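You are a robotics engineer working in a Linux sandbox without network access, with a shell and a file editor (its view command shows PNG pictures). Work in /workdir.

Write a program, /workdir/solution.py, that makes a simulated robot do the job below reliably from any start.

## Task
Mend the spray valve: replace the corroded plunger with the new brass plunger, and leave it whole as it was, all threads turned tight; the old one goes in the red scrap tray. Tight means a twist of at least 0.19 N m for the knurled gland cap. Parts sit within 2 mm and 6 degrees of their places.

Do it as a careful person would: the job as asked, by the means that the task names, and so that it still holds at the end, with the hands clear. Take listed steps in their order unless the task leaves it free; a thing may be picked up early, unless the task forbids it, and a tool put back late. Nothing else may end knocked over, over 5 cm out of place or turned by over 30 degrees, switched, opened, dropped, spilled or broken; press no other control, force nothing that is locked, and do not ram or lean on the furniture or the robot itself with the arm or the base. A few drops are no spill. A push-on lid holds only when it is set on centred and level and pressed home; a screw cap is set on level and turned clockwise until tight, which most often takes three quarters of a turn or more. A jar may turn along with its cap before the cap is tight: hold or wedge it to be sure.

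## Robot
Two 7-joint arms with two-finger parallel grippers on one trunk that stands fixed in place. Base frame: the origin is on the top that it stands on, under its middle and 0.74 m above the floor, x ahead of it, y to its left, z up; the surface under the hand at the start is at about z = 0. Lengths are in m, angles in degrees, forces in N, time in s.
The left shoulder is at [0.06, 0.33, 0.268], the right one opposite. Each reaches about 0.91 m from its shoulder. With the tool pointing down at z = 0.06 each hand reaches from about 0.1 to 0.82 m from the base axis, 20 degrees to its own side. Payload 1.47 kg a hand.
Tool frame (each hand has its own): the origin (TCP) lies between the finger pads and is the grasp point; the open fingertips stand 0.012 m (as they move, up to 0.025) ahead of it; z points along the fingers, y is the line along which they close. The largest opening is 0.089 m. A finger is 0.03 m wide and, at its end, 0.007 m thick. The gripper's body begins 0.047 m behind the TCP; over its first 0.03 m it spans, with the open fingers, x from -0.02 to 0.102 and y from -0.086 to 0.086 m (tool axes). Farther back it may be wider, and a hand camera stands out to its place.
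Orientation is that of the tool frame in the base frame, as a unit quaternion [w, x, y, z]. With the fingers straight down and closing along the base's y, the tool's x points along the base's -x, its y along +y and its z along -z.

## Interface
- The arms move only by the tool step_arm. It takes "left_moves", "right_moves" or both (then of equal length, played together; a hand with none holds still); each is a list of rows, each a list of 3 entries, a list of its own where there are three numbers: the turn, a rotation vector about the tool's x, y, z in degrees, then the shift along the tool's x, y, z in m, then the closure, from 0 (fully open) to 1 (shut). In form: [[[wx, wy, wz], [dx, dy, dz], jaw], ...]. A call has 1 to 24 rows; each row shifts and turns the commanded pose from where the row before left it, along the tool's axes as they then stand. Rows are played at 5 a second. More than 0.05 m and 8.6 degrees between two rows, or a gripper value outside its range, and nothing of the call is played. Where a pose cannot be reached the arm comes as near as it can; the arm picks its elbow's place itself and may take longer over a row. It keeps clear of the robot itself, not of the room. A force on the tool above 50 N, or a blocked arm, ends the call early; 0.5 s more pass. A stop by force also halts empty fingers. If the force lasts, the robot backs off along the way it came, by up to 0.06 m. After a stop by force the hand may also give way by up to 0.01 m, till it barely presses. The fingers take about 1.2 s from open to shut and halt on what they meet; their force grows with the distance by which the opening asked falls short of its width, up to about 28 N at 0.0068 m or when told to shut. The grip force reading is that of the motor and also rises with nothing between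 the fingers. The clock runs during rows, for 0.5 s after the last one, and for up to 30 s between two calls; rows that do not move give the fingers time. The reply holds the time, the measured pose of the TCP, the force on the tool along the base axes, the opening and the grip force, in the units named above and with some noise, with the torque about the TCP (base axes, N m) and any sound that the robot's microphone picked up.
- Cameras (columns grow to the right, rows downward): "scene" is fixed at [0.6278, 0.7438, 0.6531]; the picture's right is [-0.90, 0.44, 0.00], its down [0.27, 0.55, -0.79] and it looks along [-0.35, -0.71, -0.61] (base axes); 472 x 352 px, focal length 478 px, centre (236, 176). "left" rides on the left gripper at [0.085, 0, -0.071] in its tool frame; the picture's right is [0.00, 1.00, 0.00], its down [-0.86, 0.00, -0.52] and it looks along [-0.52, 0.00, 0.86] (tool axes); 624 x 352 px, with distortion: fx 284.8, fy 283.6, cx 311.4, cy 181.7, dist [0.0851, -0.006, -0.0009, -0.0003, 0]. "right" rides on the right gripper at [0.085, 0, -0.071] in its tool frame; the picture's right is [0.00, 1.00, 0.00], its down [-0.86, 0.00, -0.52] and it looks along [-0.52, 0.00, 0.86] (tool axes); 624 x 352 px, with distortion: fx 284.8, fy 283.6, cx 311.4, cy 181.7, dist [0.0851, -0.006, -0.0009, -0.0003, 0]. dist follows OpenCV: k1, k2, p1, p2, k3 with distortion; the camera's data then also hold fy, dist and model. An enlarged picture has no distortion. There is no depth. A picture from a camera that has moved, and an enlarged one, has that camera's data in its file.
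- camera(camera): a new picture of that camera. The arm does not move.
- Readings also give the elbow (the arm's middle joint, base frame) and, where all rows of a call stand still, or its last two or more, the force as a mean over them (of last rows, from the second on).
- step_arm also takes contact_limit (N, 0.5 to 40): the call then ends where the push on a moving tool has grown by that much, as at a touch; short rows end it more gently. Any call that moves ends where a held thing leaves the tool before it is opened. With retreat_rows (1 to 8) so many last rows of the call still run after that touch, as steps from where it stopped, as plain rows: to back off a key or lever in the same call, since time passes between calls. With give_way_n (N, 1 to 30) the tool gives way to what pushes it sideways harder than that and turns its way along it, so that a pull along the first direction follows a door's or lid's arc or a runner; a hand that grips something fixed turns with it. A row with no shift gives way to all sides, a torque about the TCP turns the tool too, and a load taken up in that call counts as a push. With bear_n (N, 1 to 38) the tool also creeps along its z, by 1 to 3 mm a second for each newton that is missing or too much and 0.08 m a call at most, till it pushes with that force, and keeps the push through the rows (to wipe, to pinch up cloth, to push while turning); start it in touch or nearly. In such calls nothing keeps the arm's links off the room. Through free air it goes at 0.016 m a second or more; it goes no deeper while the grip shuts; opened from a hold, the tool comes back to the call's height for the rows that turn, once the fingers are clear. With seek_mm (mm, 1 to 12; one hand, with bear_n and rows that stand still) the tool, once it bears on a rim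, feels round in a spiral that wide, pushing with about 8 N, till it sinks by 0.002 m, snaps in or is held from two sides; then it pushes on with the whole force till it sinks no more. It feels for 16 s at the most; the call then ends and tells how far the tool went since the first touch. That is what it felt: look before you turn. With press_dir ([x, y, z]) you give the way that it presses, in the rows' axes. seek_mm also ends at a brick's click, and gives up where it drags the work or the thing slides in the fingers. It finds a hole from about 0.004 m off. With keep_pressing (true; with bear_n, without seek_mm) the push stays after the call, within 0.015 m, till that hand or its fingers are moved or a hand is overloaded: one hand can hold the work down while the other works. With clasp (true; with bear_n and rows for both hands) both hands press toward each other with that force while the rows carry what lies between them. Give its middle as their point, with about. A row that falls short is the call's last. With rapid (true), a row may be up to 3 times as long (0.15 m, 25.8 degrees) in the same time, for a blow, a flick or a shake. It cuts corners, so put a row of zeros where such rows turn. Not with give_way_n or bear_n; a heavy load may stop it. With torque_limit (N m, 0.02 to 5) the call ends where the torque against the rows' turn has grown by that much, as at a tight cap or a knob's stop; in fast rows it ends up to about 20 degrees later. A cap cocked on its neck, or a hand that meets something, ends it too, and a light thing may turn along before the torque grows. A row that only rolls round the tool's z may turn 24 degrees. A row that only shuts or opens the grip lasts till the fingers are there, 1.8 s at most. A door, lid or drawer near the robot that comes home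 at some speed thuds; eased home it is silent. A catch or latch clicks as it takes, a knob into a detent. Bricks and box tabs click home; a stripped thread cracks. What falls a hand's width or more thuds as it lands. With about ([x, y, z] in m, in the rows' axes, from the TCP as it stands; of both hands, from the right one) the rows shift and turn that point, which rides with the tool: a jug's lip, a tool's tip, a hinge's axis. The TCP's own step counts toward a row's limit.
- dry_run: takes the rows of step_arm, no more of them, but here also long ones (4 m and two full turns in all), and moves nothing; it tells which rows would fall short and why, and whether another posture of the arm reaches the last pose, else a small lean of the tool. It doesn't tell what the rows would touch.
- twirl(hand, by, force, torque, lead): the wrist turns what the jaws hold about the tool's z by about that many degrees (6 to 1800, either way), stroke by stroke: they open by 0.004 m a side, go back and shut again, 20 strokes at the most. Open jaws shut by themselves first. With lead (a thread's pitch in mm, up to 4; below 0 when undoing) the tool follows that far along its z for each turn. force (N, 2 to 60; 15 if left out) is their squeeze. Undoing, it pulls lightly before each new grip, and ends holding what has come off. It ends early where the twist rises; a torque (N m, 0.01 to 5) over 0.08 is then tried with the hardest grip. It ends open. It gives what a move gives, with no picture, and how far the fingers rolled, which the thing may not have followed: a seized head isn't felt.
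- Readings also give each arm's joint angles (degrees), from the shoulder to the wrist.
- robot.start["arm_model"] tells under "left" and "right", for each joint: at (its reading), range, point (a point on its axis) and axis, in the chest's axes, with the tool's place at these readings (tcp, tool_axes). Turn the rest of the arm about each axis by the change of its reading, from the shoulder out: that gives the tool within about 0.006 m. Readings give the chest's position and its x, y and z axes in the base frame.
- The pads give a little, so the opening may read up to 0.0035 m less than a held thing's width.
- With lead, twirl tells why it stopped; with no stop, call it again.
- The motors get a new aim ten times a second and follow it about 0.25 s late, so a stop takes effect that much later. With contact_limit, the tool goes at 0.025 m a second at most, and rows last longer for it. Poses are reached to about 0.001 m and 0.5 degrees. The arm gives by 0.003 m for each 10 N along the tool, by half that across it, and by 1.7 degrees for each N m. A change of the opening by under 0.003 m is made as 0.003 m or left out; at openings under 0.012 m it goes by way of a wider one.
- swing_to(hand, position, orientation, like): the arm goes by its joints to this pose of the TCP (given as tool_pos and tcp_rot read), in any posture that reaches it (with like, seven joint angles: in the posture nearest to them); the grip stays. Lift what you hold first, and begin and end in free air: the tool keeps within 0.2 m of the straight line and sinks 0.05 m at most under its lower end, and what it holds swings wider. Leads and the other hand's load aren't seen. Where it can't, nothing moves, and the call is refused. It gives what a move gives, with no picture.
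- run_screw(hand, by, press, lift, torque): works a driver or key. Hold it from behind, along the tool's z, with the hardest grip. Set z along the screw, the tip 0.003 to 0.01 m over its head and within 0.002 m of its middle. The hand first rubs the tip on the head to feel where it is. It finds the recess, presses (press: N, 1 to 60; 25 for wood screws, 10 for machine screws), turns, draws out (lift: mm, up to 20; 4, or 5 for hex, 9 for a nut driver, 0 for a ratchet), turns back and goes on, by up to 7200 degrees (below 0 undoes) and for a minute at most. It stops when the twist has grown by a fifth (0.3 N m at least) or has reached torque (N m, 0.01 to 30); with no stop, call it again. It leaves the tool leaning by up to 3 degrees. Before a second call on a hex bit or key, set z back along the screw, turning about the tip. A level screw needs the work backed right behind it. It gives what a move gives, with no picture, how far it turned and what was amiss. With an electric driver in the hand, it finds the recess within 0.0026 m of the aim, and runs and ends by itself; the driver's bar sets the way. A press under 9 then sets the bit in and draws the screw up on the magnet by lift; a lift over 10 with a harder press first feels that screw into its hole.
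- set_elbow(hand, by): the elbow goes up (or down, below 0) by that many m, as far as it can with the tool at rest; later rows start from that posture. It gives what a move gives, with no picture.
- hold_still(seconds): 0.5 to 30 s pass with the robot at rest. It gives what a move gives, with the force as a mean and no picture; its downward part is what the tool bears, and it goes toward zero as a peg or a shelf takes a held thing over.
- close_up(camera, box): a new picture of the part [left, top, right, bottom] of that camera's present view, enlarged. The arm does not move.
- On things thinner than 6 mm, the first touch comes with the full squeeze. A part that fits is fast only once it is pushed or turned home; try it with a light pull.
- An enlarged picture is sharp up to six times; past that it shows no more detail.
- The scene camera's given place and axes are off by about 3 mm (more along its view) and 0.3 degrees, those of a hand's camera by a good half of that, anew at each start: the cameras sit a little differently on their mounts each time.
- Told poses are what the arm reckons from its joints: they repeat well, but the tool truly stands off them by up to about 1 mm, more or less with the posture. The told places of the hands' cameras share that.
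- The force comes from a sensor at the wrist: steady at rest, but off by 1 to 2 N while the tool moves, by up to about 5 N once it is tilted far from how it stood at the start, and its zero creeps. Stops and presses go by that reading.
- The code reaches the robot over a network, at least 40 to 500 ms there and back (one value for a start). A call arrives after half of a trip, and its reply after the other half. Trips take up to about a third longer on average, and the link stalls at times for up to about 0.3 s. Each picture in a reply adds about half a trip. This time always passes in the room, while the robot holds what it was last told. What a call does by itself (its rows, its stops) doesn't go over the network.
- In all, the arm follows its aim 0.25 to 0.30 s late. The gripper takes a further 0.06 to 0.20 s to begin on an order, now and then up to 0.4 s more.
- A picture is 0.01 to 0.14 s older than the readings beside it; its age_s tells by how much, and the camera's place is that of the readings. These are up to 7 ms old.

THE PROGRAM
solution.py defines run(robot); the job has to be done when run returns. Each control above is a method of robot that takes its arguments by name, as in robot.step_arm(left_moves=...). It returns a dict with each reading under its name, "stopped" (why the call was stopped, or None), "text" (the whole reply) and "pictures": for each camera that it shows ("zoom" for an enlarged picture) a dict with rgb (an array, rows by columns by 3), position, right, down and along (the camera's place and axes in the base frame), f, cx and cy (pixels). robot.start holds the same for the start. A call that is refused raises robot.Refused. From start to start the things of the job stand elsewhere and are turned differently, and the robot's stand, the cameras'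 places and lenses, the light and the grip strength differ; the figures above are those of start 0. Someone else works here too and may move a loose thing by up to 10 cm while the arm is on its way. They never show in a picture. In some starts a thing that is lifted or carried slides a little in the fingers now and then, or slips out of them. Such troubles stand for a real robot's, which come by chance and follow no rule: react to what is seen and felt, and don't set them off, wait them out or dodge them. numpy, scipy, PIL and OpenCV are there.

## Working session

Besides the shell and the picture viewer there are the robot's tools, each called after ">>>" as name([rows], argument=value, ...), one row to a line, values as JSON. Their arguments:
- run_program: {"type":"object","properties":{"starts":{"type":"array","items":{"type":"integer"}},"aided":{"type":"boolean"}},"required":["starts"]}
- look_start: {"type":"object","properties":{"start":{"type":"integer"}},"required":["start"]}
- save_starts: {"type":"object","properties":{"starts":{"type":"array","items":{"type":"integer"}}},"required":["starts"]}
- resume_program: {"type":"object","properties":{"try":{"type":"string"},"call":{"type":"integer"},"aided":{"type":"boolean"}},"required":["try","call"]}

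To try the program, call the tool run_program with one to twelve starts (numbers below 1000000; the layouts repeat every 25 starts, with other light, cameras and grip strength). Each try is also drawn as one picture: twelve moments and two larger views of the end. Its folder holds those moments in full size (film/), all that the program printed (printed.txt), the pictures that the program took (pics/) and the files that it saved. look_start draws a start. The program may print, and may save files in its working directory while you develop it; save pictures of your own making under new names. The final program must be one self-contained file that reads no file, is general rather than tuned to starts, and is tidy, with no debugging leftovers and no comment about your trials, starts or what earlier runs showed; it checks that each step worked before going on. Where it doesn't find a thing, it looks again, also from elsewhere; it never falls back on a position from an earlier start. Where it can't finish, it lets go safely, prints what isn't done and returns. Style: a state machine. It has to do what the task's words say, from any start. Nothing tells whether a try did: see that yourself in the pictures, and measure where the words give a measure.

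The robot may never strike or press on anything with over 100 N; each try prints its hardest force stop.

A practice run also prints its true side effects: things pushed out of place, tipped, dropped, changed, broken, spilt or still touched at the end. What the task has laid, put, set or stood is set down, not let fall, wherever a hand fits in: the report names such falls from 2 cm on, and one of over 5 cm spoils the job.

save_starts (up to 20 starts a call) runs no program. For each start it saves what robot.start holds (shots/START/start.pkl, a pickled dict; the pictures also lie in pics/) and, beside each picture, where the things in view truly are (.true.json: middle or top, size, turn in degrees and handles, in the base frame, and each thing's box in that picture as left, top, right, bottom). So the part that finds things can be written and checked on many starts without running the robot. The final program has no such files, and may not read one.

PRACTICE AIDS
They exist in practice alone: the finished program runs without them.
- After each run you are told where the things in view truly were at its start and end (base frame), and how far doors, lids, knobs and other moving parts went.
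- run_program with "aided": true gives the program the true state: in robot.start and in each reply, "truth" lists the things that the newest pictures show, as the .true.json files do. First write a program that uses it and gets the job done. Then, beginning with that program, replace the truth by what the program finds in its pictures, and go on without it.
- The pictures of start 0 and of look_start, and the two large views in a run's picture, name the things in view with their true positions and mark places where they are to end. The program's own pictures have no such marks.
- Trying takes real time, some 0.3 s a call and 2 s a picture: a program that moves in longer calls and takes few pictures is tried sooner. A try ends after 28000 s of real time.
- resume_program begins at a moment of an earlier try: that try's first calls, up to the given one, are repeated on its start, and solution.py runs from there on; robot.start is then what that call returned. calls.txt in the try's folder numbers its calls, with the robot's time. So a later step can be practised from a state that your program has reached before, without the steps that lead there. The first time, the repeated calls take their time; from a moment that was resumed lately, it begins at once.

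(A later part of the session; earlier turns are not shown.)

```bash
cd /workdir && cat src/c_things.py
```

```text
# ---------------------------------------------------------------- the things of the job

@dataclass(frozen=True, eq=False)
class Part:
    name: str
    shape: Shape
    width: float            # where the fingers take it
    grip: float             # height of the TCP over its foot
    seat: float             # height of its foot on the valve
    colour: str = ""
    reversible: bool = False
    play: float = 0.002     # how far above its seat it may seem to be

    def ways_up(self, pose):
        """A pose of the part, and the same reversed if its two ends are alike."""
        return [pose, pose.flipped(self.shape)] if self.reversible else [pose]

    def span(self, axis):
        """How wide the part is between the fingers, given its axis in the tool's frame."""
        if abs(axis[1]) < 0.3:
            return self.width
        return 2 * self.shape.radius * np.hypot(axis[0], axis[2]) + self.shape.height * abs(axis[1])


PLUNGER = Shape([(0, 0, 0), (8, 0, 1), (8, 10, 1), (3.75, 10, 0), (3.75, 61, 0), (2.75, 62, 1), (0, 62, 0)])
OLD = Part("corroded plunger", PLUNGER, 0.0075, 0.054, 0.070, "green")
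NEW = Part("new brass plunger", PLUNGER, 0.0075, 0.054, 0.070, "brass")
SPRING = Part("return spring", Shape([(5.2, 0.5, 0), (6.8, 0.5, 1), (6.8, 21.3, 1), (5.2, 21.3, 1)]),
              0.014, 0.032, 0.080, reversible=True, play=0.004)
COILS = Shape([(5.2, 0.5, 0), *[(6.8, z, 1) for z in np.linspace(0.5, 21.3, 20)], (5.2, 21.3, 1)])
BUSH = Part("gland bush", Shape([(4.2, 1, 0), (5.2, 0, 1), (9.5, 0, 1), (9.5, 9, 1), (5.2, 9, 1), (4.2, 8, 0)]),
            0.019, 0.0275, 0.102, reversible=True)
GLAND = Part("knurled gland cap",
             Shape([(13.5, 0, 1), (16.2, 0, 1), (16.2, 17, 0), (17.5, 17, 0), (17.5, 42.5, 1), (16.2, 43.7, 1),
                    (4.3, 43.7, 1), (4.3, 41, 0), (13.5, 41, 0)]),
             0.036, 0.046, 0.072)
CAP = Part("blue push cap",
           Shape([(0, 12, 0), (4, 12, 0), (4, 1.2, 1), (5.2, 0, 1), (11, 0, 1), (11, 14, 0), (10.2, 15.5, 0),
                  (7.8, 16.8, 0), (4, 17.7, 0), (0, 18, 0)]),
           0.022, 0.0275, 0.120, "blue")
NECK = Shape([(0, 50, 0), (17, 50, 0), (17, 69.6, 1), (15.5, 71.5, 1), (12.8, 71.5, 0), (12.8, 81.3, 1),
              (12, 82, 0), (9.2, 82, 1), (8.2, 81, 1), (8.2, 70, 0), (0, 70, 0)])

WORN = (OLD, SPRING, BUSH, GLAND, CAP)
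MENDED = (NEW, SPRING, BUSH, GLAND, CAP)

THREAD_PITCH = 1.5 * MM
THREAD_LENGTH = 6.5 * MM
TRAY_FLOOR, TRAY_RIM = 0.004, 0.014
TRAY_SIZES = {"yellow": (0.20, 0.23), "red": (0.13, 0.16)}
PLATE_SIZE, PLATE_TOP = (0.23, 0.104), 0.012
PLATE_SHIFT = 0.05      # of its middle from the valve, towards the handle
LEAFLET_SIZE, LEAFLET_TOP = (0.193, 0.42), 0.265
WORK_AREA = ((-0.05, 0.80), (-0.70, 0.70))


@functools.cache
def stack_shape(parts, perch=0.0):
    """The valve's neck with these parts on it, the topmost perched that high above its seat."""
    return parts[-1].shape.on(stack_shape(parts[:-1]), parts[-1].seat + perch) if parts else NECK


@dataclass
class Rectangle:
    """The footprint of a tray, of the spray head's plate or of the leaflet."""
    centre: np.ndarray
    yaw: float
    size: tuple
    score: float = 0.0

    @property
    def axes(self):
        return heading(self.yaw + np.array([0, 90]))

    @property
    def corners(self):
        return self.points(np.array([(-1, -1), (1, -1), (1, 1), (-1, 1)]) * self.size / 2)

    def points(self, local):
        return self.centre + local @ self.axes

    def margin(self, points):
        """How far points lie inside the rim."""
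        return (np.divide(self.size, 2) - np.abs((points - self.centre) @ self.axes.T)).min(axis=-1)

    def rim(self):
        return polygon(self.corners, 24)[0]


def head_posts(plate):
    """The spray head's plate, handle and spout as posts (x, y, radius, top)."""
    posts = [(*point[:2], 0.001, PLATE_TOP) for point in plate.rim()]
    for along in np.arange(-0.11, 0.14, 0.01):
        radius, top = (0.02, 0.08) if along > -PLATE_SHIFT else (0.006, 0.065)
        posts.append((*plate.points(np.array([along, 0]))[:2], radius, top))
    return posts


def leaflet_posts(leaflet):
    shares = grid(np.linspace(-1, 1, 11), np.linspace(-1, 1, 15)).reshape(-1, 2)
    tops = LEAFLET_TOP * np.minimum(1.1 - np.abs(shares[:, 0]), 1)
    return [(*point[:2], 0.01, top) for point, top in zip(leaflet.points(shares * leaflet.size / 2), tops)]


# ---------------------------------------------------------------- finding things

SURE, LIKELY = 0.42, 0.28       # scores of a fit


def white_balance(pictures):
    """Channel gains that make the prevailing near-grey of a camera's pictures grey."""
    pixels = np.vstack([picture["rgb"][::3, ::3].reshape(-1, 3) for picture in pictures]).astype(float)
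    pixels = np.log(pixels[(pixels.min(axis=1) > 45) & (pixels.max(axis=1) < 245)])
    tints = pixels - pixels.mean(axis=1, keepdims=True)
    tint = np.zeros(3)
    for tolerance in (0.35, 0.2, 0.12):
        near = tints[np.linalg.norm(tints - tint, axis=1) < tolerance]
        tint = np.median(near, axis=0) if len(near) else tint
    return np.exp(-tint)


def colour_mask(view, colour):
    """How surely each pixel has the named colour, from 0 to 1."""
    red, green, blue = np.moveaxis(np.log(cv2.GaussianBlur(view.rgb, (0, 0), 0.7) + 8), -1, 0)
    warm, sunny = red - green, green - blue
    margin = {
        "blue": lambda: np.minimum(-sunny - 0.30, blue - red - 0.45),
        "yellow": lambda: np.minimum(sunny - 0.28 - 0.5 * np.abs(warm), 0.26 - np.abs(warm - 0.16)),
        "red": lambda: np.minimum(warm - 0.25, warm - 1.5 * sunny - 0.28),
        "green": lambda: np.minimum(-warm - 0.10, sunny + 0.05),
        "brass": lambda: np.minimum(warm - 0.22, sunny - 0.35),
    }[colour]()
    return np.clip(0.5 + margin / 0.12, 0, 1).astype(np.float32)


def floor_grid(area, cell, z):
    return grid(*[np.arange(low, high, cell) for low, high in area], [z])[:, :, 0]


def area_round(point, reach):
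    return [(middle - reach, middle + reach) for middle in point[:2]]


def kernel_offsets(reach, cell):
    steps = cell * np.arange(-int(reach / cell), int(reach / cell) + 1)
    return grid(steps, steps, [0])[:, :, 0]


def mean_over(image, kernel):
    return cv2.filter2D(image, -1, kernel / kernel.sum(), borderType=cv2.BORDER_CONSTANT)


def find_tray(views, colour, cell=3 * MM):
    """The place where a tray's rectangle best covers its colour in the views."""
    size = TRAY_SIZES[colour]
    masks = [colour_mask(view, colour) for view in views]

    def coloured_on(floor):
        return np.max([view.sample(mask, floor) for view, mask in zip(views, masks)], axis=0)

    floor = floor_grid(WORK_AREA, 0.01, 0.011)
    densest = floor[peaks(ndimage.gaussian_filter(coloured_on(floor), 4), 1)[0]]
    floor = floor_grid(area_round(densest, 0.24), cell, 0.011)
    coloured = coloured_on(floor)
    seen = np.max([view.sample((view.rgb.max(axis=2) > 70).astype(np.float32), floor) for view in views], axis=0)
    evidence = coloured - 0.3 * seen * (1 - coloured)
    offsets = kernel_offsets(np.hypot(*size) / 2 + 0.02, cell)
    best = Rectangle(np.zeros(3), 0.0, size)
    for yaw in np.arange(0.0, 180, 2):
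        margin = Rectangle(np.zeros(3), yaw, size).margin(offsets)
        scores = mean_over(evidence, margin > 0) - mean_over(coloured, (margin <= 0) & (margin > -0.018))
        index = np.unravel_index(scores.argmax(), scores.shape)
        if scores[index] > best.score:
            best = Rectangle(at_height(floor[index], TRAY_FLOOR), yaw, size, float(scores[index]))
    return best


def find_valve(views, capped, area=WORK_AREA, cell=2 * MM):
    """The likeliest place of the valve's axis, by the blue ring round its base and by the blue cap."""
    floor = floor_grid(area, cell, 0.0)
    radii = apart(kernel_offsets(0.07, cell), np.zeros(2))
    total = np.zeros(floor.shape[:2])
    for view in views:
        blue = colour_mask(view, "blue")
        wide = cv2.dilate(blue, np.ones((3, 3), np.uint8))
        score = mean_over(view.sample(wide, floor + 0.024 * UP), np.abs(radii - 0.036) < 0.002)
        score -= mean_over(view.sample(blue, floor + 0.024 * UP), (radii < 0.02) | (np.abs(radii - 0.06) < 0.004))
        if capped:
            score += np.minimum(score, 0.5 * mean_over(view.sample(wide, floor + 0.131 * UP), radii < 0.008))
        total += np.maximum(score, 0)
    index = np.unravel_index(total.argmax(), total.shape)
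    return Pose(floor[index], score=float(total[index]))


def find_plate(views, valve):
    """The plate under the valve, by its edges."""
    plates = [Rectangle(at_height(valve, PLATE_TOP) + PLATE_SHIFT * heading(yaw), yaw, PLATE_SIZE)
              for yaw in np.arange(360.0)]
    return max(plates, key=lambda plate: sum(view.edge_match(*polygon(plate.corners, 20), 0, 1.5 * MM)
                                             for view in views))


def find_leaflet(views, valve, trays):
    """The leaflet that stands behind the valve like a tent, by the edges of its near face."""
    offsets = grid(np.arange(0.16, 0.35, 0.006), np.arange(-0.12, 0.121, 0.012)).reshape(-1, 2)
    best = Rectangle(valve, 0.0, LEAFLET_SIZE, -1.0)
    for yaw in bearing(valve) + np.arange(-90, 90, 3):
        leaflet = Rectangle(valve, yaw, LEAFLET_SIZE)
        foot = leaflet.corners[[0, 3]]
        ridge = foot[::-1] + LEAFLET_SIZE[0] / 2 * heading(yaw) + LEAFLET_TOP * UP
        moves = offsets @ leaflet.axes
        points, tangents = polygon(np.vstack([foot, ridge]) + moves.mean(axis=0), 20)
        scores = sum(view.edge_match(points, tangents, (moves - moves.mean(axis=0))[:, None], 3 * MM) for view in views)
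        for tray in trays:
            scores[leaflet.margin(tray.centre - moves) > -0.05] = -1
        if scores.max() > best.score:
            best = Rectangle(valve + moves[scores.argmax()], yaw, LEAFLET_SIZE, float(scores.max()))
    return best


def find_spots(views, earlier_views, colour, known, near, cell=2 * MM):
    """Places near a point where the views show edges that the earlier ones don't; the likeliest first.

    Only edges in the colour count, if one is named, and none within the known balls (x, y, z, radius).
    """
    floor = floor_grid(area_round(near, 0.38), cell, 0.008)
    evidence = np.zeros(floor.shape[:2])
    for view, earlier in itertools.zip_longest(views, earlier_views):
        weight = cv2.dilate(colour_mask(view, colour), None) if colour else np.ones(view.rgb.shape[:2], np.float32)
        for *centre, radius in known:
            depth = max((centre - view.eye) @ view.axes[2], 0.05)
            cv2.circle(weight, view.project(np.array(centre)).astype(int), int(radius * view.focal[0] / depth), 0, -1)
        edges = view.sample(view.edge_strength(0.9), floor)
        if earlier:
            edges -= 1.3 * earlier.sample(cv2.dilate(earlier.edge_strength(0.9), None), floor)
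        evidence += view.sample(weight, floor) * np.clip(edges - 0.01, 0, 0.1)
    evidence = ndimage.gaussian_filter(evidence, 0.006 / cell) / (1 + apart(floor, near) / 0.2)
    note("spots", [(*floor[i][:2].round(3).tolist(), round(float(evidence[i]), 3)) for i in peaks(evidence, 5, size=21)])
    return [floor[index] for index in peaks(evidence, 11, size=21)]


def best_resting(views, shape, spot, tilts):
    """The best pose of a shape near a spot on the floor, starting from these tilts."""
    axes = [turn(UP, yaw) @ turn(NORTH, tilt) @ UP for tilt in tilts
            for yaw in np.linspace(0, 360, 1 + int(35 * np.sin(np.radians(tilt))), endpoint=False)]
    poses = [search_step(views, shape, resting(shape, spot, axis), (EAST, NORTH), (), (9, 9), 2.4 * MM, 1)[0]
             for axis in axes]
    kept = []
    for pose in sorted(poses, key=lambda pose: -pose.score):
        if len(kept) < 3 and all(apart(pose.foot, other.foot) > 0.01 or pose.axis @ other.axis < 0.9 for other in kept):
            kept.append(pose)
    return max((fit_freely(views, shape, pose) for pose in kept), key=lambda pose: pose.score)


def find_part(views, part, spot):
    """The likeliest pose of a part near a spot on the floor: on end, on its side or else leaning."""
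    shape, best = part.shape, Pose(spot)
    for tilts in ((0, 180), (90,), (20, 45, 70, 110, 135, 160)):
        if best.score < SURE:
            best = max(best, best_resting(views, shape, spot, tilts), key=lambda pose: pose.score)
    tints = [view.sample(colour_mask(view, part.colour), best.along(shape)) for view in views if part.colour]
    note("tint", np.mean(tints) if tints else "")
    if tints and np.mean(tints) < 0.25:
        return Pose(spot)
    if part is SPRING:      # its outline is ragged; the wire's edges tell more, though they fill under half of it
        best.score = 2.3 * np.mean([view.edge_match(*seen_outline(view, COILS, best), 0, 0.1 * MM) for view in views])
    if part.reversible:
        return best if best.axis[2] > 0 else best.flipped(shape)
    flipped = fit_freely(views, shape, best.flipped(shape))
    return max(best, flipped, key=lambda pose: support(views, shape, pose, 0.3 * MM, LIKELY))


def bare_reach(view, places):
    """How far round each place a view shows nothing but smooth floor."""
    smooth = (view.edge_strength(1.2) < 0.05) & (view.rgb.max(axis=2) > 70)
    floor = floor_grid(area_round(places.mean(axis=0), 0.16), 2 * MM, TRAY_FLOOR)
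    rough = ndimage.binary_opening(view.sample(smooth.astype(np.float32), floor) < 0.5, np.ones((2, 2)))
    return KDTree(floor[rough]).query(places)[0]
```

```bash
cd /workdir && cat src/d_hand.py
```

```text
# ---------------------------------------------------------------- the robot

FINGER_LEAD = 0.0254    # of the fingertips before the TCP, at small openings
FULL_OPENING = 0.089
FINGER_WIDTH = 0.03
SQUEEZE = 0.007
TWIST_LIMIT = 128       # of the wrist's roll, either side of its middle
REACH = (0.205, 0.69)


class Hitch(Exception):
    """A step did not go as it should."""


@dataclass(frozen=True, eq=False)
class Aim:
    """A pose of the tool with its fingers closing on the level; yaw is the side on which the camera rides."""
    position: np.ndarray
    yaw: float
    pitch: float = 0.0

    @property
    def rotation(self):
        return turn(UP, self.yaw) @ np.diag([1.0, -1, -1]) @ turn(NORTH, self.pitch)

    def at(self, z):
        return Aim(at_height(self.position, z), self.yaw, self.pitch)

    def raised(self, by):
        return self.at(self.position[2] + by)

    def resembles(self, other):
        """Whether the fingers come to much the same places at both aims."""
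        shift, turned = self.position - other.position, wrap(2 * (self.yaw - other.yaw)) / 2
        return apart(shift, (0, 0)) < 0.006 and abs(shift[2]) < 0.002 and abs(turned) < 35

    def towards(self, other, share):
        return Aim(*[a + (b - a) * share for a, b in zip((self.position, self.yaw, self.pitch),
                                                         (other.position, other.yaw, other.pitch))])


def tcp_over_tips(yaw, pitch):
    """The way to the TCP from the point under the middle of the fingertips that is level with their lowest corner."""
    cos, sin = heading(pitch)[:2]
    return -FINGER_LEAD * sin * heading(yaw) + (FINGER_LEAD * cos + FINGER_WIDTH / 2 * abs(sin)) * UP


def hand_clearance(aims, openings, posts):
    """The room between the hand and some posts (x, y, radius, top), for each of the aims."""
    opening = np.reshape(openings, (-1, 1))
    places, yaws, pitches = (np.array(values) for values in zip(*((aim.position, aim.yaw, aim.pitch) for aim in aims)))
    cos, sin = heading(pitches).T[:2, :, None]
    room = np.ones(len(aims))
    for xs, zs, side in (((-0.015, 0.015), (FINGER_LEAD, 0.016), opening / 2 + 0.007),      # fingertips
                         ((-0.015, 0.015), (0.016, -0.018), opening / 2 + 0.014),           # fingers
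                         ((-0.015, 0.015), (-0.018, -0.085), 0.36 * opening + 0.056),       # their links
                         ((-0.037, 0.037), (-0.042, -0.190), 0.055),                        # body
                         ((-0.058, 0.000), (-0.078, -0.120), 0.022),                        # box on its back
                         ((0.000, 0.110), (-0.060, -0.125), 0.016),                         # camera
                         ((-0.085, 0.085), (-0.190, -0.280), 0.085),                        # wrist
                         ((-0.090, 0.090), (-0.280, -0.380), 0.090)):
        x, z = grid(xs, zs).reshape(-1, 2).T
        ahead, low = x * cos + z * sin, places[:, 2:] + (x * sin - z * cos).min(axis=1, keepdims=True)
        tall = posts[posts[:, 3] > low.min()]
        along, across = (heading(yaws + angle)[:, :2] @ tall[:, :2].T
                         - (heading(yaws + angle) * places).sum(axis=1, keepdims=True) for angle in (0, 90))
        beyond = np.maximum(along - ahead.max(axis=1, keepdims=True), ahead.min(axis=1, keepdims=True) - along)
        beside = np.abs(across) - side
        gap = np.where((beyond > 0) & (beside > 0), np.hypot(beyond, beside), np.maximum(beyond, beside)) - tall[:, 2]
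        room = np.minimum(room, np.where(tall[:, 3] > low, gap, 1).min(axis=1))
    return room


class Arm:
    """The kinematics of one arm."""

    def __init__(self, start, side):
        model = start["arm_model"][side]
        chest, axes = np.array(start["chest position"]), np.array(start["chest axes"])
        self.readings = np.array(model["at"])
        self.points, self.axes = chest + model["point"] @ axes, unit(model["axis"] @ axes)
        self.tcp, self.tool = chest + model["tcp"] @ axes, (model["tool_axes"] @ axes).T
        self.base = at_height(self.points[0], 0)

    def forward(self, angles):
        rotation, shift, points, axes = np.eye(3), np.zeros(3), [], []
        for point, axis, angle in zip(self.points, self.axes, angles - self.readings):
            points.append(rotation @ point + shift)
            axes.append(rotation @ axis)
            joint = turn(axis, angle)
            shift, rotation = shift + rotation @ (point - joint @ point), rotation @ joint
        return rotation @ self.tcp + shift, rotation @ self.tool, np.array(points), np.array(axes)

    def upright_posture(self, aim):
        """Joint angles that reach an aim with the elbow straight over the line from the shoulder."""
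        angles = np.array([bearing(aim.position - self.base) * self.axes[0, 2], 0, 0, 60, 0, 60, 0])
        _, rotation, _, axes = self.forward(angles)
        angles[6] = wrap(aim.yaw - bearing(rotation[:, 0])) * np.sign(axes[6, 2])
        free = [0, 1, 3, 4, 5, 6]
        for _ in range(25):
            position, rotation, points, axes = self.forward(angles)
            error = np.r_[aim.position - position, 0.3 * Rotation.from_matrix(aim.rotation @ rotation.T).as_rotvec()]
            jacobian = np.vstack([np.cross(axes, position - points).T, 0.3 * axes.T])[:, free]
            change = np.degrees(np.linalg.solve(jacobian.T @ jacobian + 1e-4 * np.eye(6), jacobian.T @ error))
            angles[free] += change / max(1, np.abs(change).max() / 20)
        return wrap(angles)


class Hand:
    """One hand with its camera. It keeps track of the pose that it was last told."""

    def __init__(self, robot, side):
        self.robot, self.side, self.reading = robot, side, robot.start
        self.arm = Arm(robot.start, side)
        self.width = FULL_OPENING
        self.aim = self.aim_at(self.position, bearing(self.rotation[:, 0]))
        self.told = self.position, self.rotation
        self.height_unsure, self.adrift, self.cramped = False, True, False
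        self.first_picture = robot.start["pictures"][side]
        self.first_pose = self.position, self.rotation
        self.gains = white_balance([self.first_picture])
        camera = View(self.first_picture)
        self.mount = camera.axes @ (camera.eye - self.position)

    def read(self, name):
        return np.array(self.reading[f"{self.side}_{name}"], float)

    @property
    def position(self):
        return self.read("tool_pos")

    @property
    def rotation(self):
        return Rotation.from_quat(np.roll(self.read("tcp_rot"), -1)).as_matrix()

    def azimuth(self, point):
        return bearing(point - self.arm.base)

    def aim_at(self, position, yaw, pitch=0.0):
        """An aim whose yaw is counted from the wrist's middle, so that no move rolls through its end stop."""
        return Aim(position, self.azimuth(position) + wrap(yaw - self.azimuth(position)), pitch)

    def aim_near(self, position):
        """An aim with the present yaw, as far as the wrist allows it."""
        azimuth = self.azimuth(position)
        return Aim(position, azimuth + np.clip(self.aim.yaw - azimuth, -TWIST_LIMIT, TWIST_LIMIT))

    def circle(self, position):
        """Three aims that put the camera on different sides of a position, the nearest first."""
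        azimuth = self.azimuth(position)
        return [Aim(position, azimuth + twist * (1 if self.aim.yaw > azimuth else -1)) for twist in (115, 0, -115)]

    def reaches(self, points):
        distance = apart(points, self.arm.base)
        return (distance > REACH[0]) & (distance < REACH[1])

    def swing(self, aim, posture=None):
        posture = self.arm.upright_posture(aim) if posture is None else posture
        try:
            self.reading = self.robot.swing_to(
                hand=self.side, position=aim.position.tolist(),
                orientation=np.roll(Rotation.from_matrix(aim.rotation).as_quat(), 1).tolist(),
                like=posture.tolist())
        except self.robot.Refused as refusal:
            self.cramped = True
            raise Hitch(f"the arm finds no way: {refusal}") from refusal
        self.aim, self.told = aim, (aim.position, aim.rotation)
        self.height_unsure = self.adrift = self.cramped = False
        if self.reading["stopped"]:
            self.halted()
            raise Hitch(self.reading["stopped"])

    def park(self, twist=1):
        """Draws the hand up and in, along the way that its arm already points."""
        azimuth = self.azimuth(self.aim.position)
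        twist *= np.clip(self.aim.yaw - azimuth, -TWIST_LIMIT, TWIST_LIMIT)
        self.swing(Aim(self.arm.base + 0.27 * heading(azimuth) + 0.61 * UP, azimuth + twist))

    def steady(self):
        """Raises an elbow that has swung aside, and tells the robot the aim anew where a stop has blurred it."""
        if abs(self.read("joint angles")[2]) > 50:
            self.reading, self.adrift = self.robot.set_elbow(hand=self.side, by=0.2), True
        if self.adrift:
            self.swing(self.aim, self.read("joint angles"))

    def halted(self):
        """Takes the measured pose for the told one, as the robot does after a stop."""
        rotation = self.rotation
        yaw = bearing(rotation[:, 1]) + 90
        self.told, self.adrift = (self.position, rotation), True
        self.aim = Aim(self.position, self.aim.yaw + wrap(yaw - self.aim.yaw),
                       np.degrees(np.arctan2(rotation[2, 0], -rotation[2, 2])))

    def path(self, aims, step=0.04, roll=23.5):
        path, last = [], self.aim
        for aim in aims:
            shift = np.linalg.norm(aim.position - last.position)
            turned = np.hypot(aim.yaw - last.yaw, aim.pitch - last.pitch)
            rolls_only = apart(aim.position, last.position) < 1e-9 and shift < 0.003 and aim.pitch == last.pitch == 0
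            count = int(np.ceil(max(shift / step, turned / (roll if rolls_only else 8), 1e-9)))
            path += [last.towards(aim, (i + 1) / count) for i in range(count)]
            last = aim
        return path

    def rows(self, path):
        rows, (position, rotation) = [], self.told
        for aim in path:
            rows.append([Rotation.from_matrix(rotation.T @ aim.rotation).as_rotvec(degrees=True).round(5).tolist(),
                         (rotation.T @ (aim.position - position)).round(7).tolist(),
                         float(np.clip(1 - self.width / FULL_OPENING, 0, 1))])
            position, rotation = aim.position, aim.rotation
        return {f"{self.side}_moves": rows}

    def can_follow(self, aims):
        path = self.path(aims)
        sparse = path[::-int(np.ceil(len(path) / 24))][::-1]
        return "fall short" not in self.robot.dry_run(**self.rows(sparse))["text"]

    def send(self, path, **limits):
        self.reading = self.robot.step_arm(**self.rows(path), **limits)
        self.aim, self.told = path[-1], (path[-1].position, path[-1].rotation)

    def play(self, path, limits):
        """Plays one call's rows; tells whether one of the limits ended it."""
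        start, position = self.aim, path[-1].position
        self.send(path, **limits)
        stopped, off = self.reading["stopped"], np.linalg.norm(self.position - position)
        if "contact_limit" in limits and ("as was asked" in stopped if stopped else 0.003 < off < 0.012):
            line = position - start.position
            self.aim = start.towards(path[-1], np.clip((self.position - start.position) @ line / (line @ line), 0, 1))
            self.told, self.height_unsure = (self.aim.position, self.aim.rotation), True
        elif stopped and "torque_limit" in limits and "torque" in stopped:
            self.aim = min([start] + path, key=lambda aim: angle_between(aim.rotation[:, 0], self.rotation[:, 0]))
            self.halted()
        elif stopped or off > 0.006:
            self.aim = min([start] + path, key=lambda aim: angle_between(aim.rotation[:, 0], self.rotation[:, 0]))
            self.halted()
            self.cramped = not stopped
            raise Hitch(stopped or "the arm fell short of its aim")
        return bool(stopped)

    def move(self, *aims, width=None, step=0.04, roll=23.5, **limits):
        """Moves along straight lines through the aims; tells whether one of the limits ended the move."""
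        if width is not None:
            self.width = width
        path = self.path(aims, step, roll)
        for i in range(0, len(path), 24):
            if self.play(path[i:i + 24], limits):
                return True
        if self.height_unsure and not limits and path[-1].position[2] > path[0].position[2]:
            self.aim, self.height_unsure = self.aim.at(self.position[2]), False
            self.told = self.aim.position, self.aim.rotation
        return False

    def seek(self, force):
        """Bears down and feels round for the opening that the held part has missed."""
        self.send([self.aim] * 2, bear_n=force, seek_mm=4)
        self.halted()

    def grips(self, width):
        return abs(self.read("opening") - width) < 0.004 and self.read("gripper_force") > 5

    def set_opening(self, width):
        self.move(self.aim, width=width)

    def look(self):
        return View(self.robot.camera(camera=self.side)["pictures"][self.side], self.gains, self.position, self.mount)

    def look_closely(self, points, margin):
        """An enlarged view of the points and of a margin round them."""
        first_position, first_rotation = self.first_pose
        as_at_first = first_position + (points - self.position) @ self.rotation @ first_rotation.T
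        camera = View(self.first_picture)
        pixels = camera.project(as_at_first[:, None] + margin * grid(*[(-0.7, 0.7)] * 3).reshape(-1, 3)).reshape(-1, 2)
        low = np.clip(pixels.min(axis=0), 0, camera.size - 60)
        high = np.clip(pixels.max(axis=0), low + 60, camera.size)
        reply = self.robot.close_up(camera=self.side, box=[int(value) for value in (*low, *high)])
        return View(reply["pictures"]["zoom"], self.gains, self.position, self.mount)
```

```bash
cd /workdir && sed -n 1,330p src/e_job.py
```

```text
# ---------------------------------------------------------------- the job

HIGH, LOW = 0.15, 0.09  # the hand or its load passes over the valve at the first, over loose parts at the second
OVER_VALVE = 0.185      # heights of the TCP for a look
OVER_TRAY = 0.105
SPARE_OPENING = 0.014
PITCHES = (-30, 72)     # at which the hand can come down to the table
SCOOP = -25             # pitch at which a lying part is taken; a quarter turn from there stands it up
LEAN = 12               # from which a part rights itself; that keeps a steeply pitched hand off the tray's rim
GRIP_YAWS = np.array([0, 40, 90, 140, 180, 220, 270, 320])      # from the axis of a lying part
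TIGHT = 0.28            # N m, well over what is asked
WALL_MARGIN = 0.07      # the hand keeps that far before the leaflet's ridge, since the wall is right behind
MOST_STEPS, MOST_HITCHES = 160, 20


def settled(axis):
    """The axis that a part takes on in the tool's frame as the fingers close: along the pads, or from pad to pad."""
    return unit(axis * ([0, 1, 0] if abs(axis[1]) > 0.8 else [1, 0, 1]))


def laying_pitch(part, axis):
    """The pitch at which to put down a part with this axis in the tool's frame, and its tilt by then.

    It is stood upright if the wrist allows that, else laid on its side; scrap may lie as it comes.
    """
    if axis[1]:
        return 0, 90
    upright = round(np.degrees(np.arctan2(axis[0], -axis[2])), 2)
    ways = [(upright - tilt, tilt) for tilt in (0, 90, -90, 180, -180) if PITCHES[0] <= upright - tilt <= PITCHES[1]]
    return min(ways, key=lambda way: abs(way[0] if part is OLD else way[1]))


class Job:
    """A state machine: each state is a method that does one step, checks it and returns the next state."""

    def __init__(self, robot):
        self.robot = robot
        self.hands = [Hand(robot, side) for side in ("left", "right")]
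        self.scene_gains = white_balance([robot.start["pictures"]["scene"]])
        self.scene = View(robot.start["pictures"]["scene"], self.scene_gains)
        self.hand = None
        self.valve, self.sighted = None, False
        self.trays, self.plate, self.leaflet = {}, None, None
        self.lookouts, self.first_views = [], []    # aims that overlook the bench, and what they showed at first
        self.stack, self.perch = WORN, 0.0          # the parts on the valve, and how far the topmost is off its seat
        self.tight = False
        self.loose = {}                             # poses of the parts that are neither on the valve nor held
        self.last_seen, self.searched = {}, []      # where parts last were, and the spots searched in vain
        self.held = self.hold = None                # the part in the fingers, and its pose in the tool's frame
        self.failed_aims = []

    def run(self):
        state, hitches = self.survey, 0
        for _ in range(MOST_STEPS):
            try:
                state = state()
            except Hitch as hitch:
                print(f"{state.__name__}: {hitch}")
                state, hitches = self.recover, hitches + 1
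            if not state:
                return
            if hitches > MOST_HITCHES:
                break
        self.give_up()

    # ------------------------------------------------------------ states

    def survey(self):
        """Finds the valve and the trays, picks the arm that serves them best and parks the other."""
        views = [self.scene] + [View(hand.first_picture, hand.gains) for hand in self.hands]
        for twist in (None, 1, 0, -1):
            for hand in self.hands if twist is not None else ():
                with suppress(Hitch):
                    hand.park(twist)
                views += [hand.look(), View(self.robot.camera(camera="scene")["pictures"]["scene"], self.scene_gains)]
            valve = find_valve(views, capped=True)
            self.trays = {colour: find_tray(views, colour) for colour in TRAY_SIZES}
            if valve.score > 0.9 and all(tray.score > 0.5 for tray in self.trays.values()):
                break
        else:
            raise Hitch("the valve or a tray is not to be seen")
        self.valve, self.last_seen[NEW] = valve.foot, self.trays["yellow"].centre
        places = np.array([self.valve] + [tray.centre for tray in self.trays.values()])
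        busy, idle = sorted(self.hands, key=lambda hand: apart(places, hand.arm.base).max())
        idle.park()
        busy.swing(busy.aim_near(at_height(self.valve, 0.27)))
        self.hand = busy
        return self.choose

    def choose(self):
        if not self.sighted:
            return self.sight_valve
        if self.held:
            return self.put_on if self.held is self.wanted() and self.holds_true() else self.set_down
        if self.missing():
            return self.search
        if OLD in self.stack or not self.top_is_home():
            return self.unscrew if self.stack[-1] is GLAND and self.perch < 2 * THREAD_LENGTH else self.take_off
        return self.pick_up if self.wanted() or not self.scrapped() else self.inspect

    def sight_valve(self):
        """Finds the valve from high above, then its exact axis from three sides."""
        hand = self.hand
        self.travel(hand.aim_near(at_height(self.valve, 0.27)))
        self.valve = find_valve([hand.look()], CAP in self.stack, area_round(self.valve, 0.15), MM).foot
        aims = hand.circle(at_height(self.valve, max(OVER_VALVE, self.level_at(self.valve))))
        if self.lookouts:
            views = self.views_from(aims, self.look_at_valve)
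            if self.take_hanging(views):
                return self.lift_off
            self.valve = self.read_valve(views).foot
        else:
            self.calibrate(aims)
        self.sighted = True
        return self.choose

    def search(self):
        """Looks over the bench for a part whose place is not known, and goes near whatever is new there."""
        part = self.missing()[0]
        if part is self.next_on_valve():
            self.visit_valve(self.hand.aim_near(self.valve).yaw, part)
            if part in self.stack:
                return self.choose
        views = self.look_over_bench()
        spots = find_spots(views, self.first_views, part.colour, self.known_balls(), self.last_seen[part])
        spots = [spot for spot in spots if (self.leaflet.centre - spot) @ self.leaflet.axes[0] > WALL_MARGIN]
        spots.insert(1, self.last_seen[part])
        spots[1:] = [spot for spot in spots[1:] if all(apart(spot, other) > 0.015 for other in self.searched)]
        self.searched = self.searched + spots[:4] if len(spots) > 4 else []
        best = Pose(self.valve)
        for spot in spots[:4]:
            if best.score < SURE:
                best = max(best, self.study(part, spot), key=lambda pose: pose.score)
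        if best.score < LIKELY:
            raise Hitch(f"the {part.name} is not to be found")
        self.loose[part], self.searched, self.first_views = best, [], self.first_views or views
        return self.choose

    def take_off(self):
        part = self.stack[-1]
        self.grasp_on_valve(part, self.hand.aim_near(self.valve).yaw)
        if self.perch > part.play:
            self.hold.score = 0.0
        return self.lift_off

    def unscrew(self):
        hand = self.hand
        azimuth = hand.azimuth(self.valve)
        self.grasp_on_valve(GLAND, azimuth - TWIST_LIMIT)
        self.tight = False
        for _ in range(10):
            self.stroke(azimuth + TWIST_LIMIT)
            if hand.aim.position[2] > GLAND.seat + GLAND.grip + 0.8 * THREAD_LENGTH:
                level = hand.aim
                if not hand.move(level.raised(0.005), step=0.002, contact_limit=5):
                    self.hold = Pose(GLAND.grip * UP, -UP, 1.0)
                    return self.lift_off
                hand.move(level)
            self.regrip(azimuth - TWIST_LIMIT)
        raise Hitch("the gland cap does not come off")

    def lift_off(self):
        hand = self.hand
        self.stack, self.perch = self.stack[:-1], 0.0
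        if hand.move(hand.aim.raised(0.008), contact_limit=25):
            self.stack += (self.held,)
            raise Hitch(f"the {self.held.name} is stuck")
        hand.move(hand.aim.at(self.level_at(self.valve)))
        self.check_hold()
        self.check_valve()
        return self.choose

    def set_down(self):
        """Stands the held part on a bare spot of its tray, or lays it there if it cannot be stood up."""
        hand, part = self.hand, self.held
        colour = "red" if part is OLD else "yellow"
        view = self.visit_tray(colour)
        self.check_hold()
        aim = self.free_place(view, self.trays[colour], part)
        self.travel(aim.raised(0.025))
        if not hand.move(aim.raised(0.004), contact_limit=4):
            hand.move(aim.raised(-0.008), step=0.0015, contact_limit=2.5)
        if self.hold.score and hand.position[2] > aim.position[2] + 0.018:
            raise Hitch(f"something is under the {part.name}")
        self.loose[part] = Pose(aim.position + aim.rotation @ self.hold.foot, aim.rotation @ self.hold.axis)
        self.release()
        self.visit_part(part, hand.aim)
        return self.choose

    def pick_up(self):
        hand = self.hand
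        part = self.wanted() if self.scrapped() else OLD
        self.visit_part(part, self.grip_on(part))
        self.grasp(part, self.loose[part], self.grip_on(part))
        del self.loose[part]
        hand.move(hand.aim.raised(0.02))
        self.check_hold()
        return self.choose

    def put_on(self):
        hand, part = self.hand, self.held
        yaw = hand.azimuth(self.valve) + TWIST_LIMIT if part is GLAND else hand.aim_near(self.valve).yaw
        self.travel(self.holding_aim(at_height(self.valve, HIGH), yaw))
        self.check_valve()
        self.check_hold()
        if part is not self.wanted() or not self.holds_true():
            return self.choose
        seat = part.seat + THREAD_LENGTH * (part is GLAND)
        aim = self.holding_aim(at_height(self.valve, seat), yaw)
        entry = NECK.height if part is NEW else NEW.seat + PLUNGER.height
        hand.move(aim.raised(entry - seat + 0.01))
        hand.move(aim.raised(0.003), step=0.004, contact_limit=4)
        if hand.position[2] > aim.position[2] + 0.006:
            hand.seek(force=5)
        else:
            hand.move(aim.raised(-0.006), step=0.0015, contact_limit=12 if part is CAP else 3)
        note("seated", part.name, (hand.position - aim.position) * 1000)
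        if hand.position[2] > aim.position[2] + 0.008:
            raise Hitch(f"the {part.name} does not go home")
        self.stack += (part,)
        return self.tighten if part is GLAND else self.let_go

    def tighten(self):
        """Runs the gland cap down till it bears, then turns it on in small steps till it takes the full twist."""
        hand = self.hand
        azimuth, top = hand.azimuth(self.valve), hand.aim.position[2]
        for stroke in range(10):
            if self.stroke(azimuth - TWIST_LIMIT, roll=23.5 if stroke < 5 else 12, torque_limit=0.1):
                if self.twist_home(azimuth):
                    break
            self.regrip(azimuth + TWIST_LIMIT)
        else:
            raise Hitch("the gland cap does not get tight")
        if top - hand.aim.position[2] < THREAD_LENGTH / 2:
            raise Hitch("the gland cap binds too soon")
        self.tight = True
        return self.let_go

    def let_go(self):
        hand = self.hand
        self.release()
        hand.move(hand.aim.at(OVER_VALVE))
        self.check_valve()
        if not self.top_is_home():
            raise Hitch(f"the {self.stack[-1].name} sits too high")
        return self.choose

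    def inspect(self):
        """Makes sure that the old plunger is still in the scrap tray, and takes the hand clear."""
        self.visit_part(OLD, self.grip_on(OLD))
        if not self.scrapped():
            return self.choose
        self.hand.move(self.hand.aim.at(0.25))
        print("The valve is mended and the corroded plunger is in the scrap tray.")
        return None

    def recover(self):
        """Backs straight out of whatever went wrong; a part that is still held is stood down and taken anew."""
        hand = self.hand
        if not hand:
            return self.survey
        if self.held and self.still_held() and self.held not in self.stack:
            self.hold.score = 0.0
        elif self.held or hand.read("gripper_force") > 5:
            self.release()
        clear = hand.aim.at(max(hand.aim.position[2], self.level_at(hand.position)))
        free = hand.can_follow([clear])
        if free:
            hand.move(clear)
        if hand.cramped or not free:
            home = hand.aim_near(at_height(self.valve, 0.35))
            with suppress(Hitch):
                hand.move(clear.towards(home, 0.25))
            hand.swing(home)
        hand.steady()
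        return self.choose

    def give_up(self):
        hand = self.hand
        if self.held and self.held not in self.stack:
            with suppress(Hitch):
                self.set_down()
        with suppress(Hitch):
            if self.held and self.held not in self.stack:
                hand.move(hand.aim.at(0), contact_limit=4)
        with suppress(Hitch):
            if hand:
                self.release()
                hand.move(hand.aim.at(0.25))
        undone = [f"the {part.name} is not on the valve" for part in MENDED if part not in self.stack]
        undone += [f"the {part.name} is not home" for part in self.stack[-1:] if not self.top_is_home()]
        undone += ["the corroded plunger is not in the scrap tray"] * (not self.scrapped())
        print("Not done:", "; ".join(undone) or "the last check")

    # ------------------------------------------------------------ what is where

    def wanted(self):
        """The part of the mended valve that goes on next, if any."""
        return MENDED[len(self.stack)] if OLD not in self.stack and self.stack != MENDED else None

    def next_on_valve(self):
        """The part that could have dropped onto the valve as it now stands, if any."""
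        if not self.stack and OLD in self.missing():
            return OLD
        return (MENDED + (None,))[len(self.stack)]

    def missing(self):
        return [part for part in WORN + (NEW,) if part not in (*self.stack, *self.loose, self.held)]

    def scrapped(self):
        return OLD in self.loose and self.trays["red"].margin(self.loose[OLD].along(PLUNGER)).min() > 0.008

    def top_is_home(self):
        return not self.stack or self.perch < self.stack[-1].play and (self.stack[-1] is not GLAND or self.tight)

    def still_held(self):
        return self.hand.grips(self.held.span(self.hold.axis))

    def holds_true(self):
        """Whether the held part sits in the fingers as it has to for going on the valve."""
        off = np.linalg.norm(self.hold.foot - self.held.grip * UP)
        return self.hold.score > 0 and self.hold.axis[2] < -0.999 and off < 0.005

    def floor_under(self, point):
        tops = [surface.centre[2] for surface in (*self.trays.values(), self.plate) if surface.margin(point) > 0]
        return at_height(point, max(tops, default=0.0))

    def known_balls(self):
        """Balls (x, y, z, radius) that cover the valve and the loose parts."""
        balls = [(*self.valve[:2], z, 0.022) for z in np.arange(0.03, 0.135, 0.01)] + [(*self.valve[:2], 0.02, 0.036)]
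```

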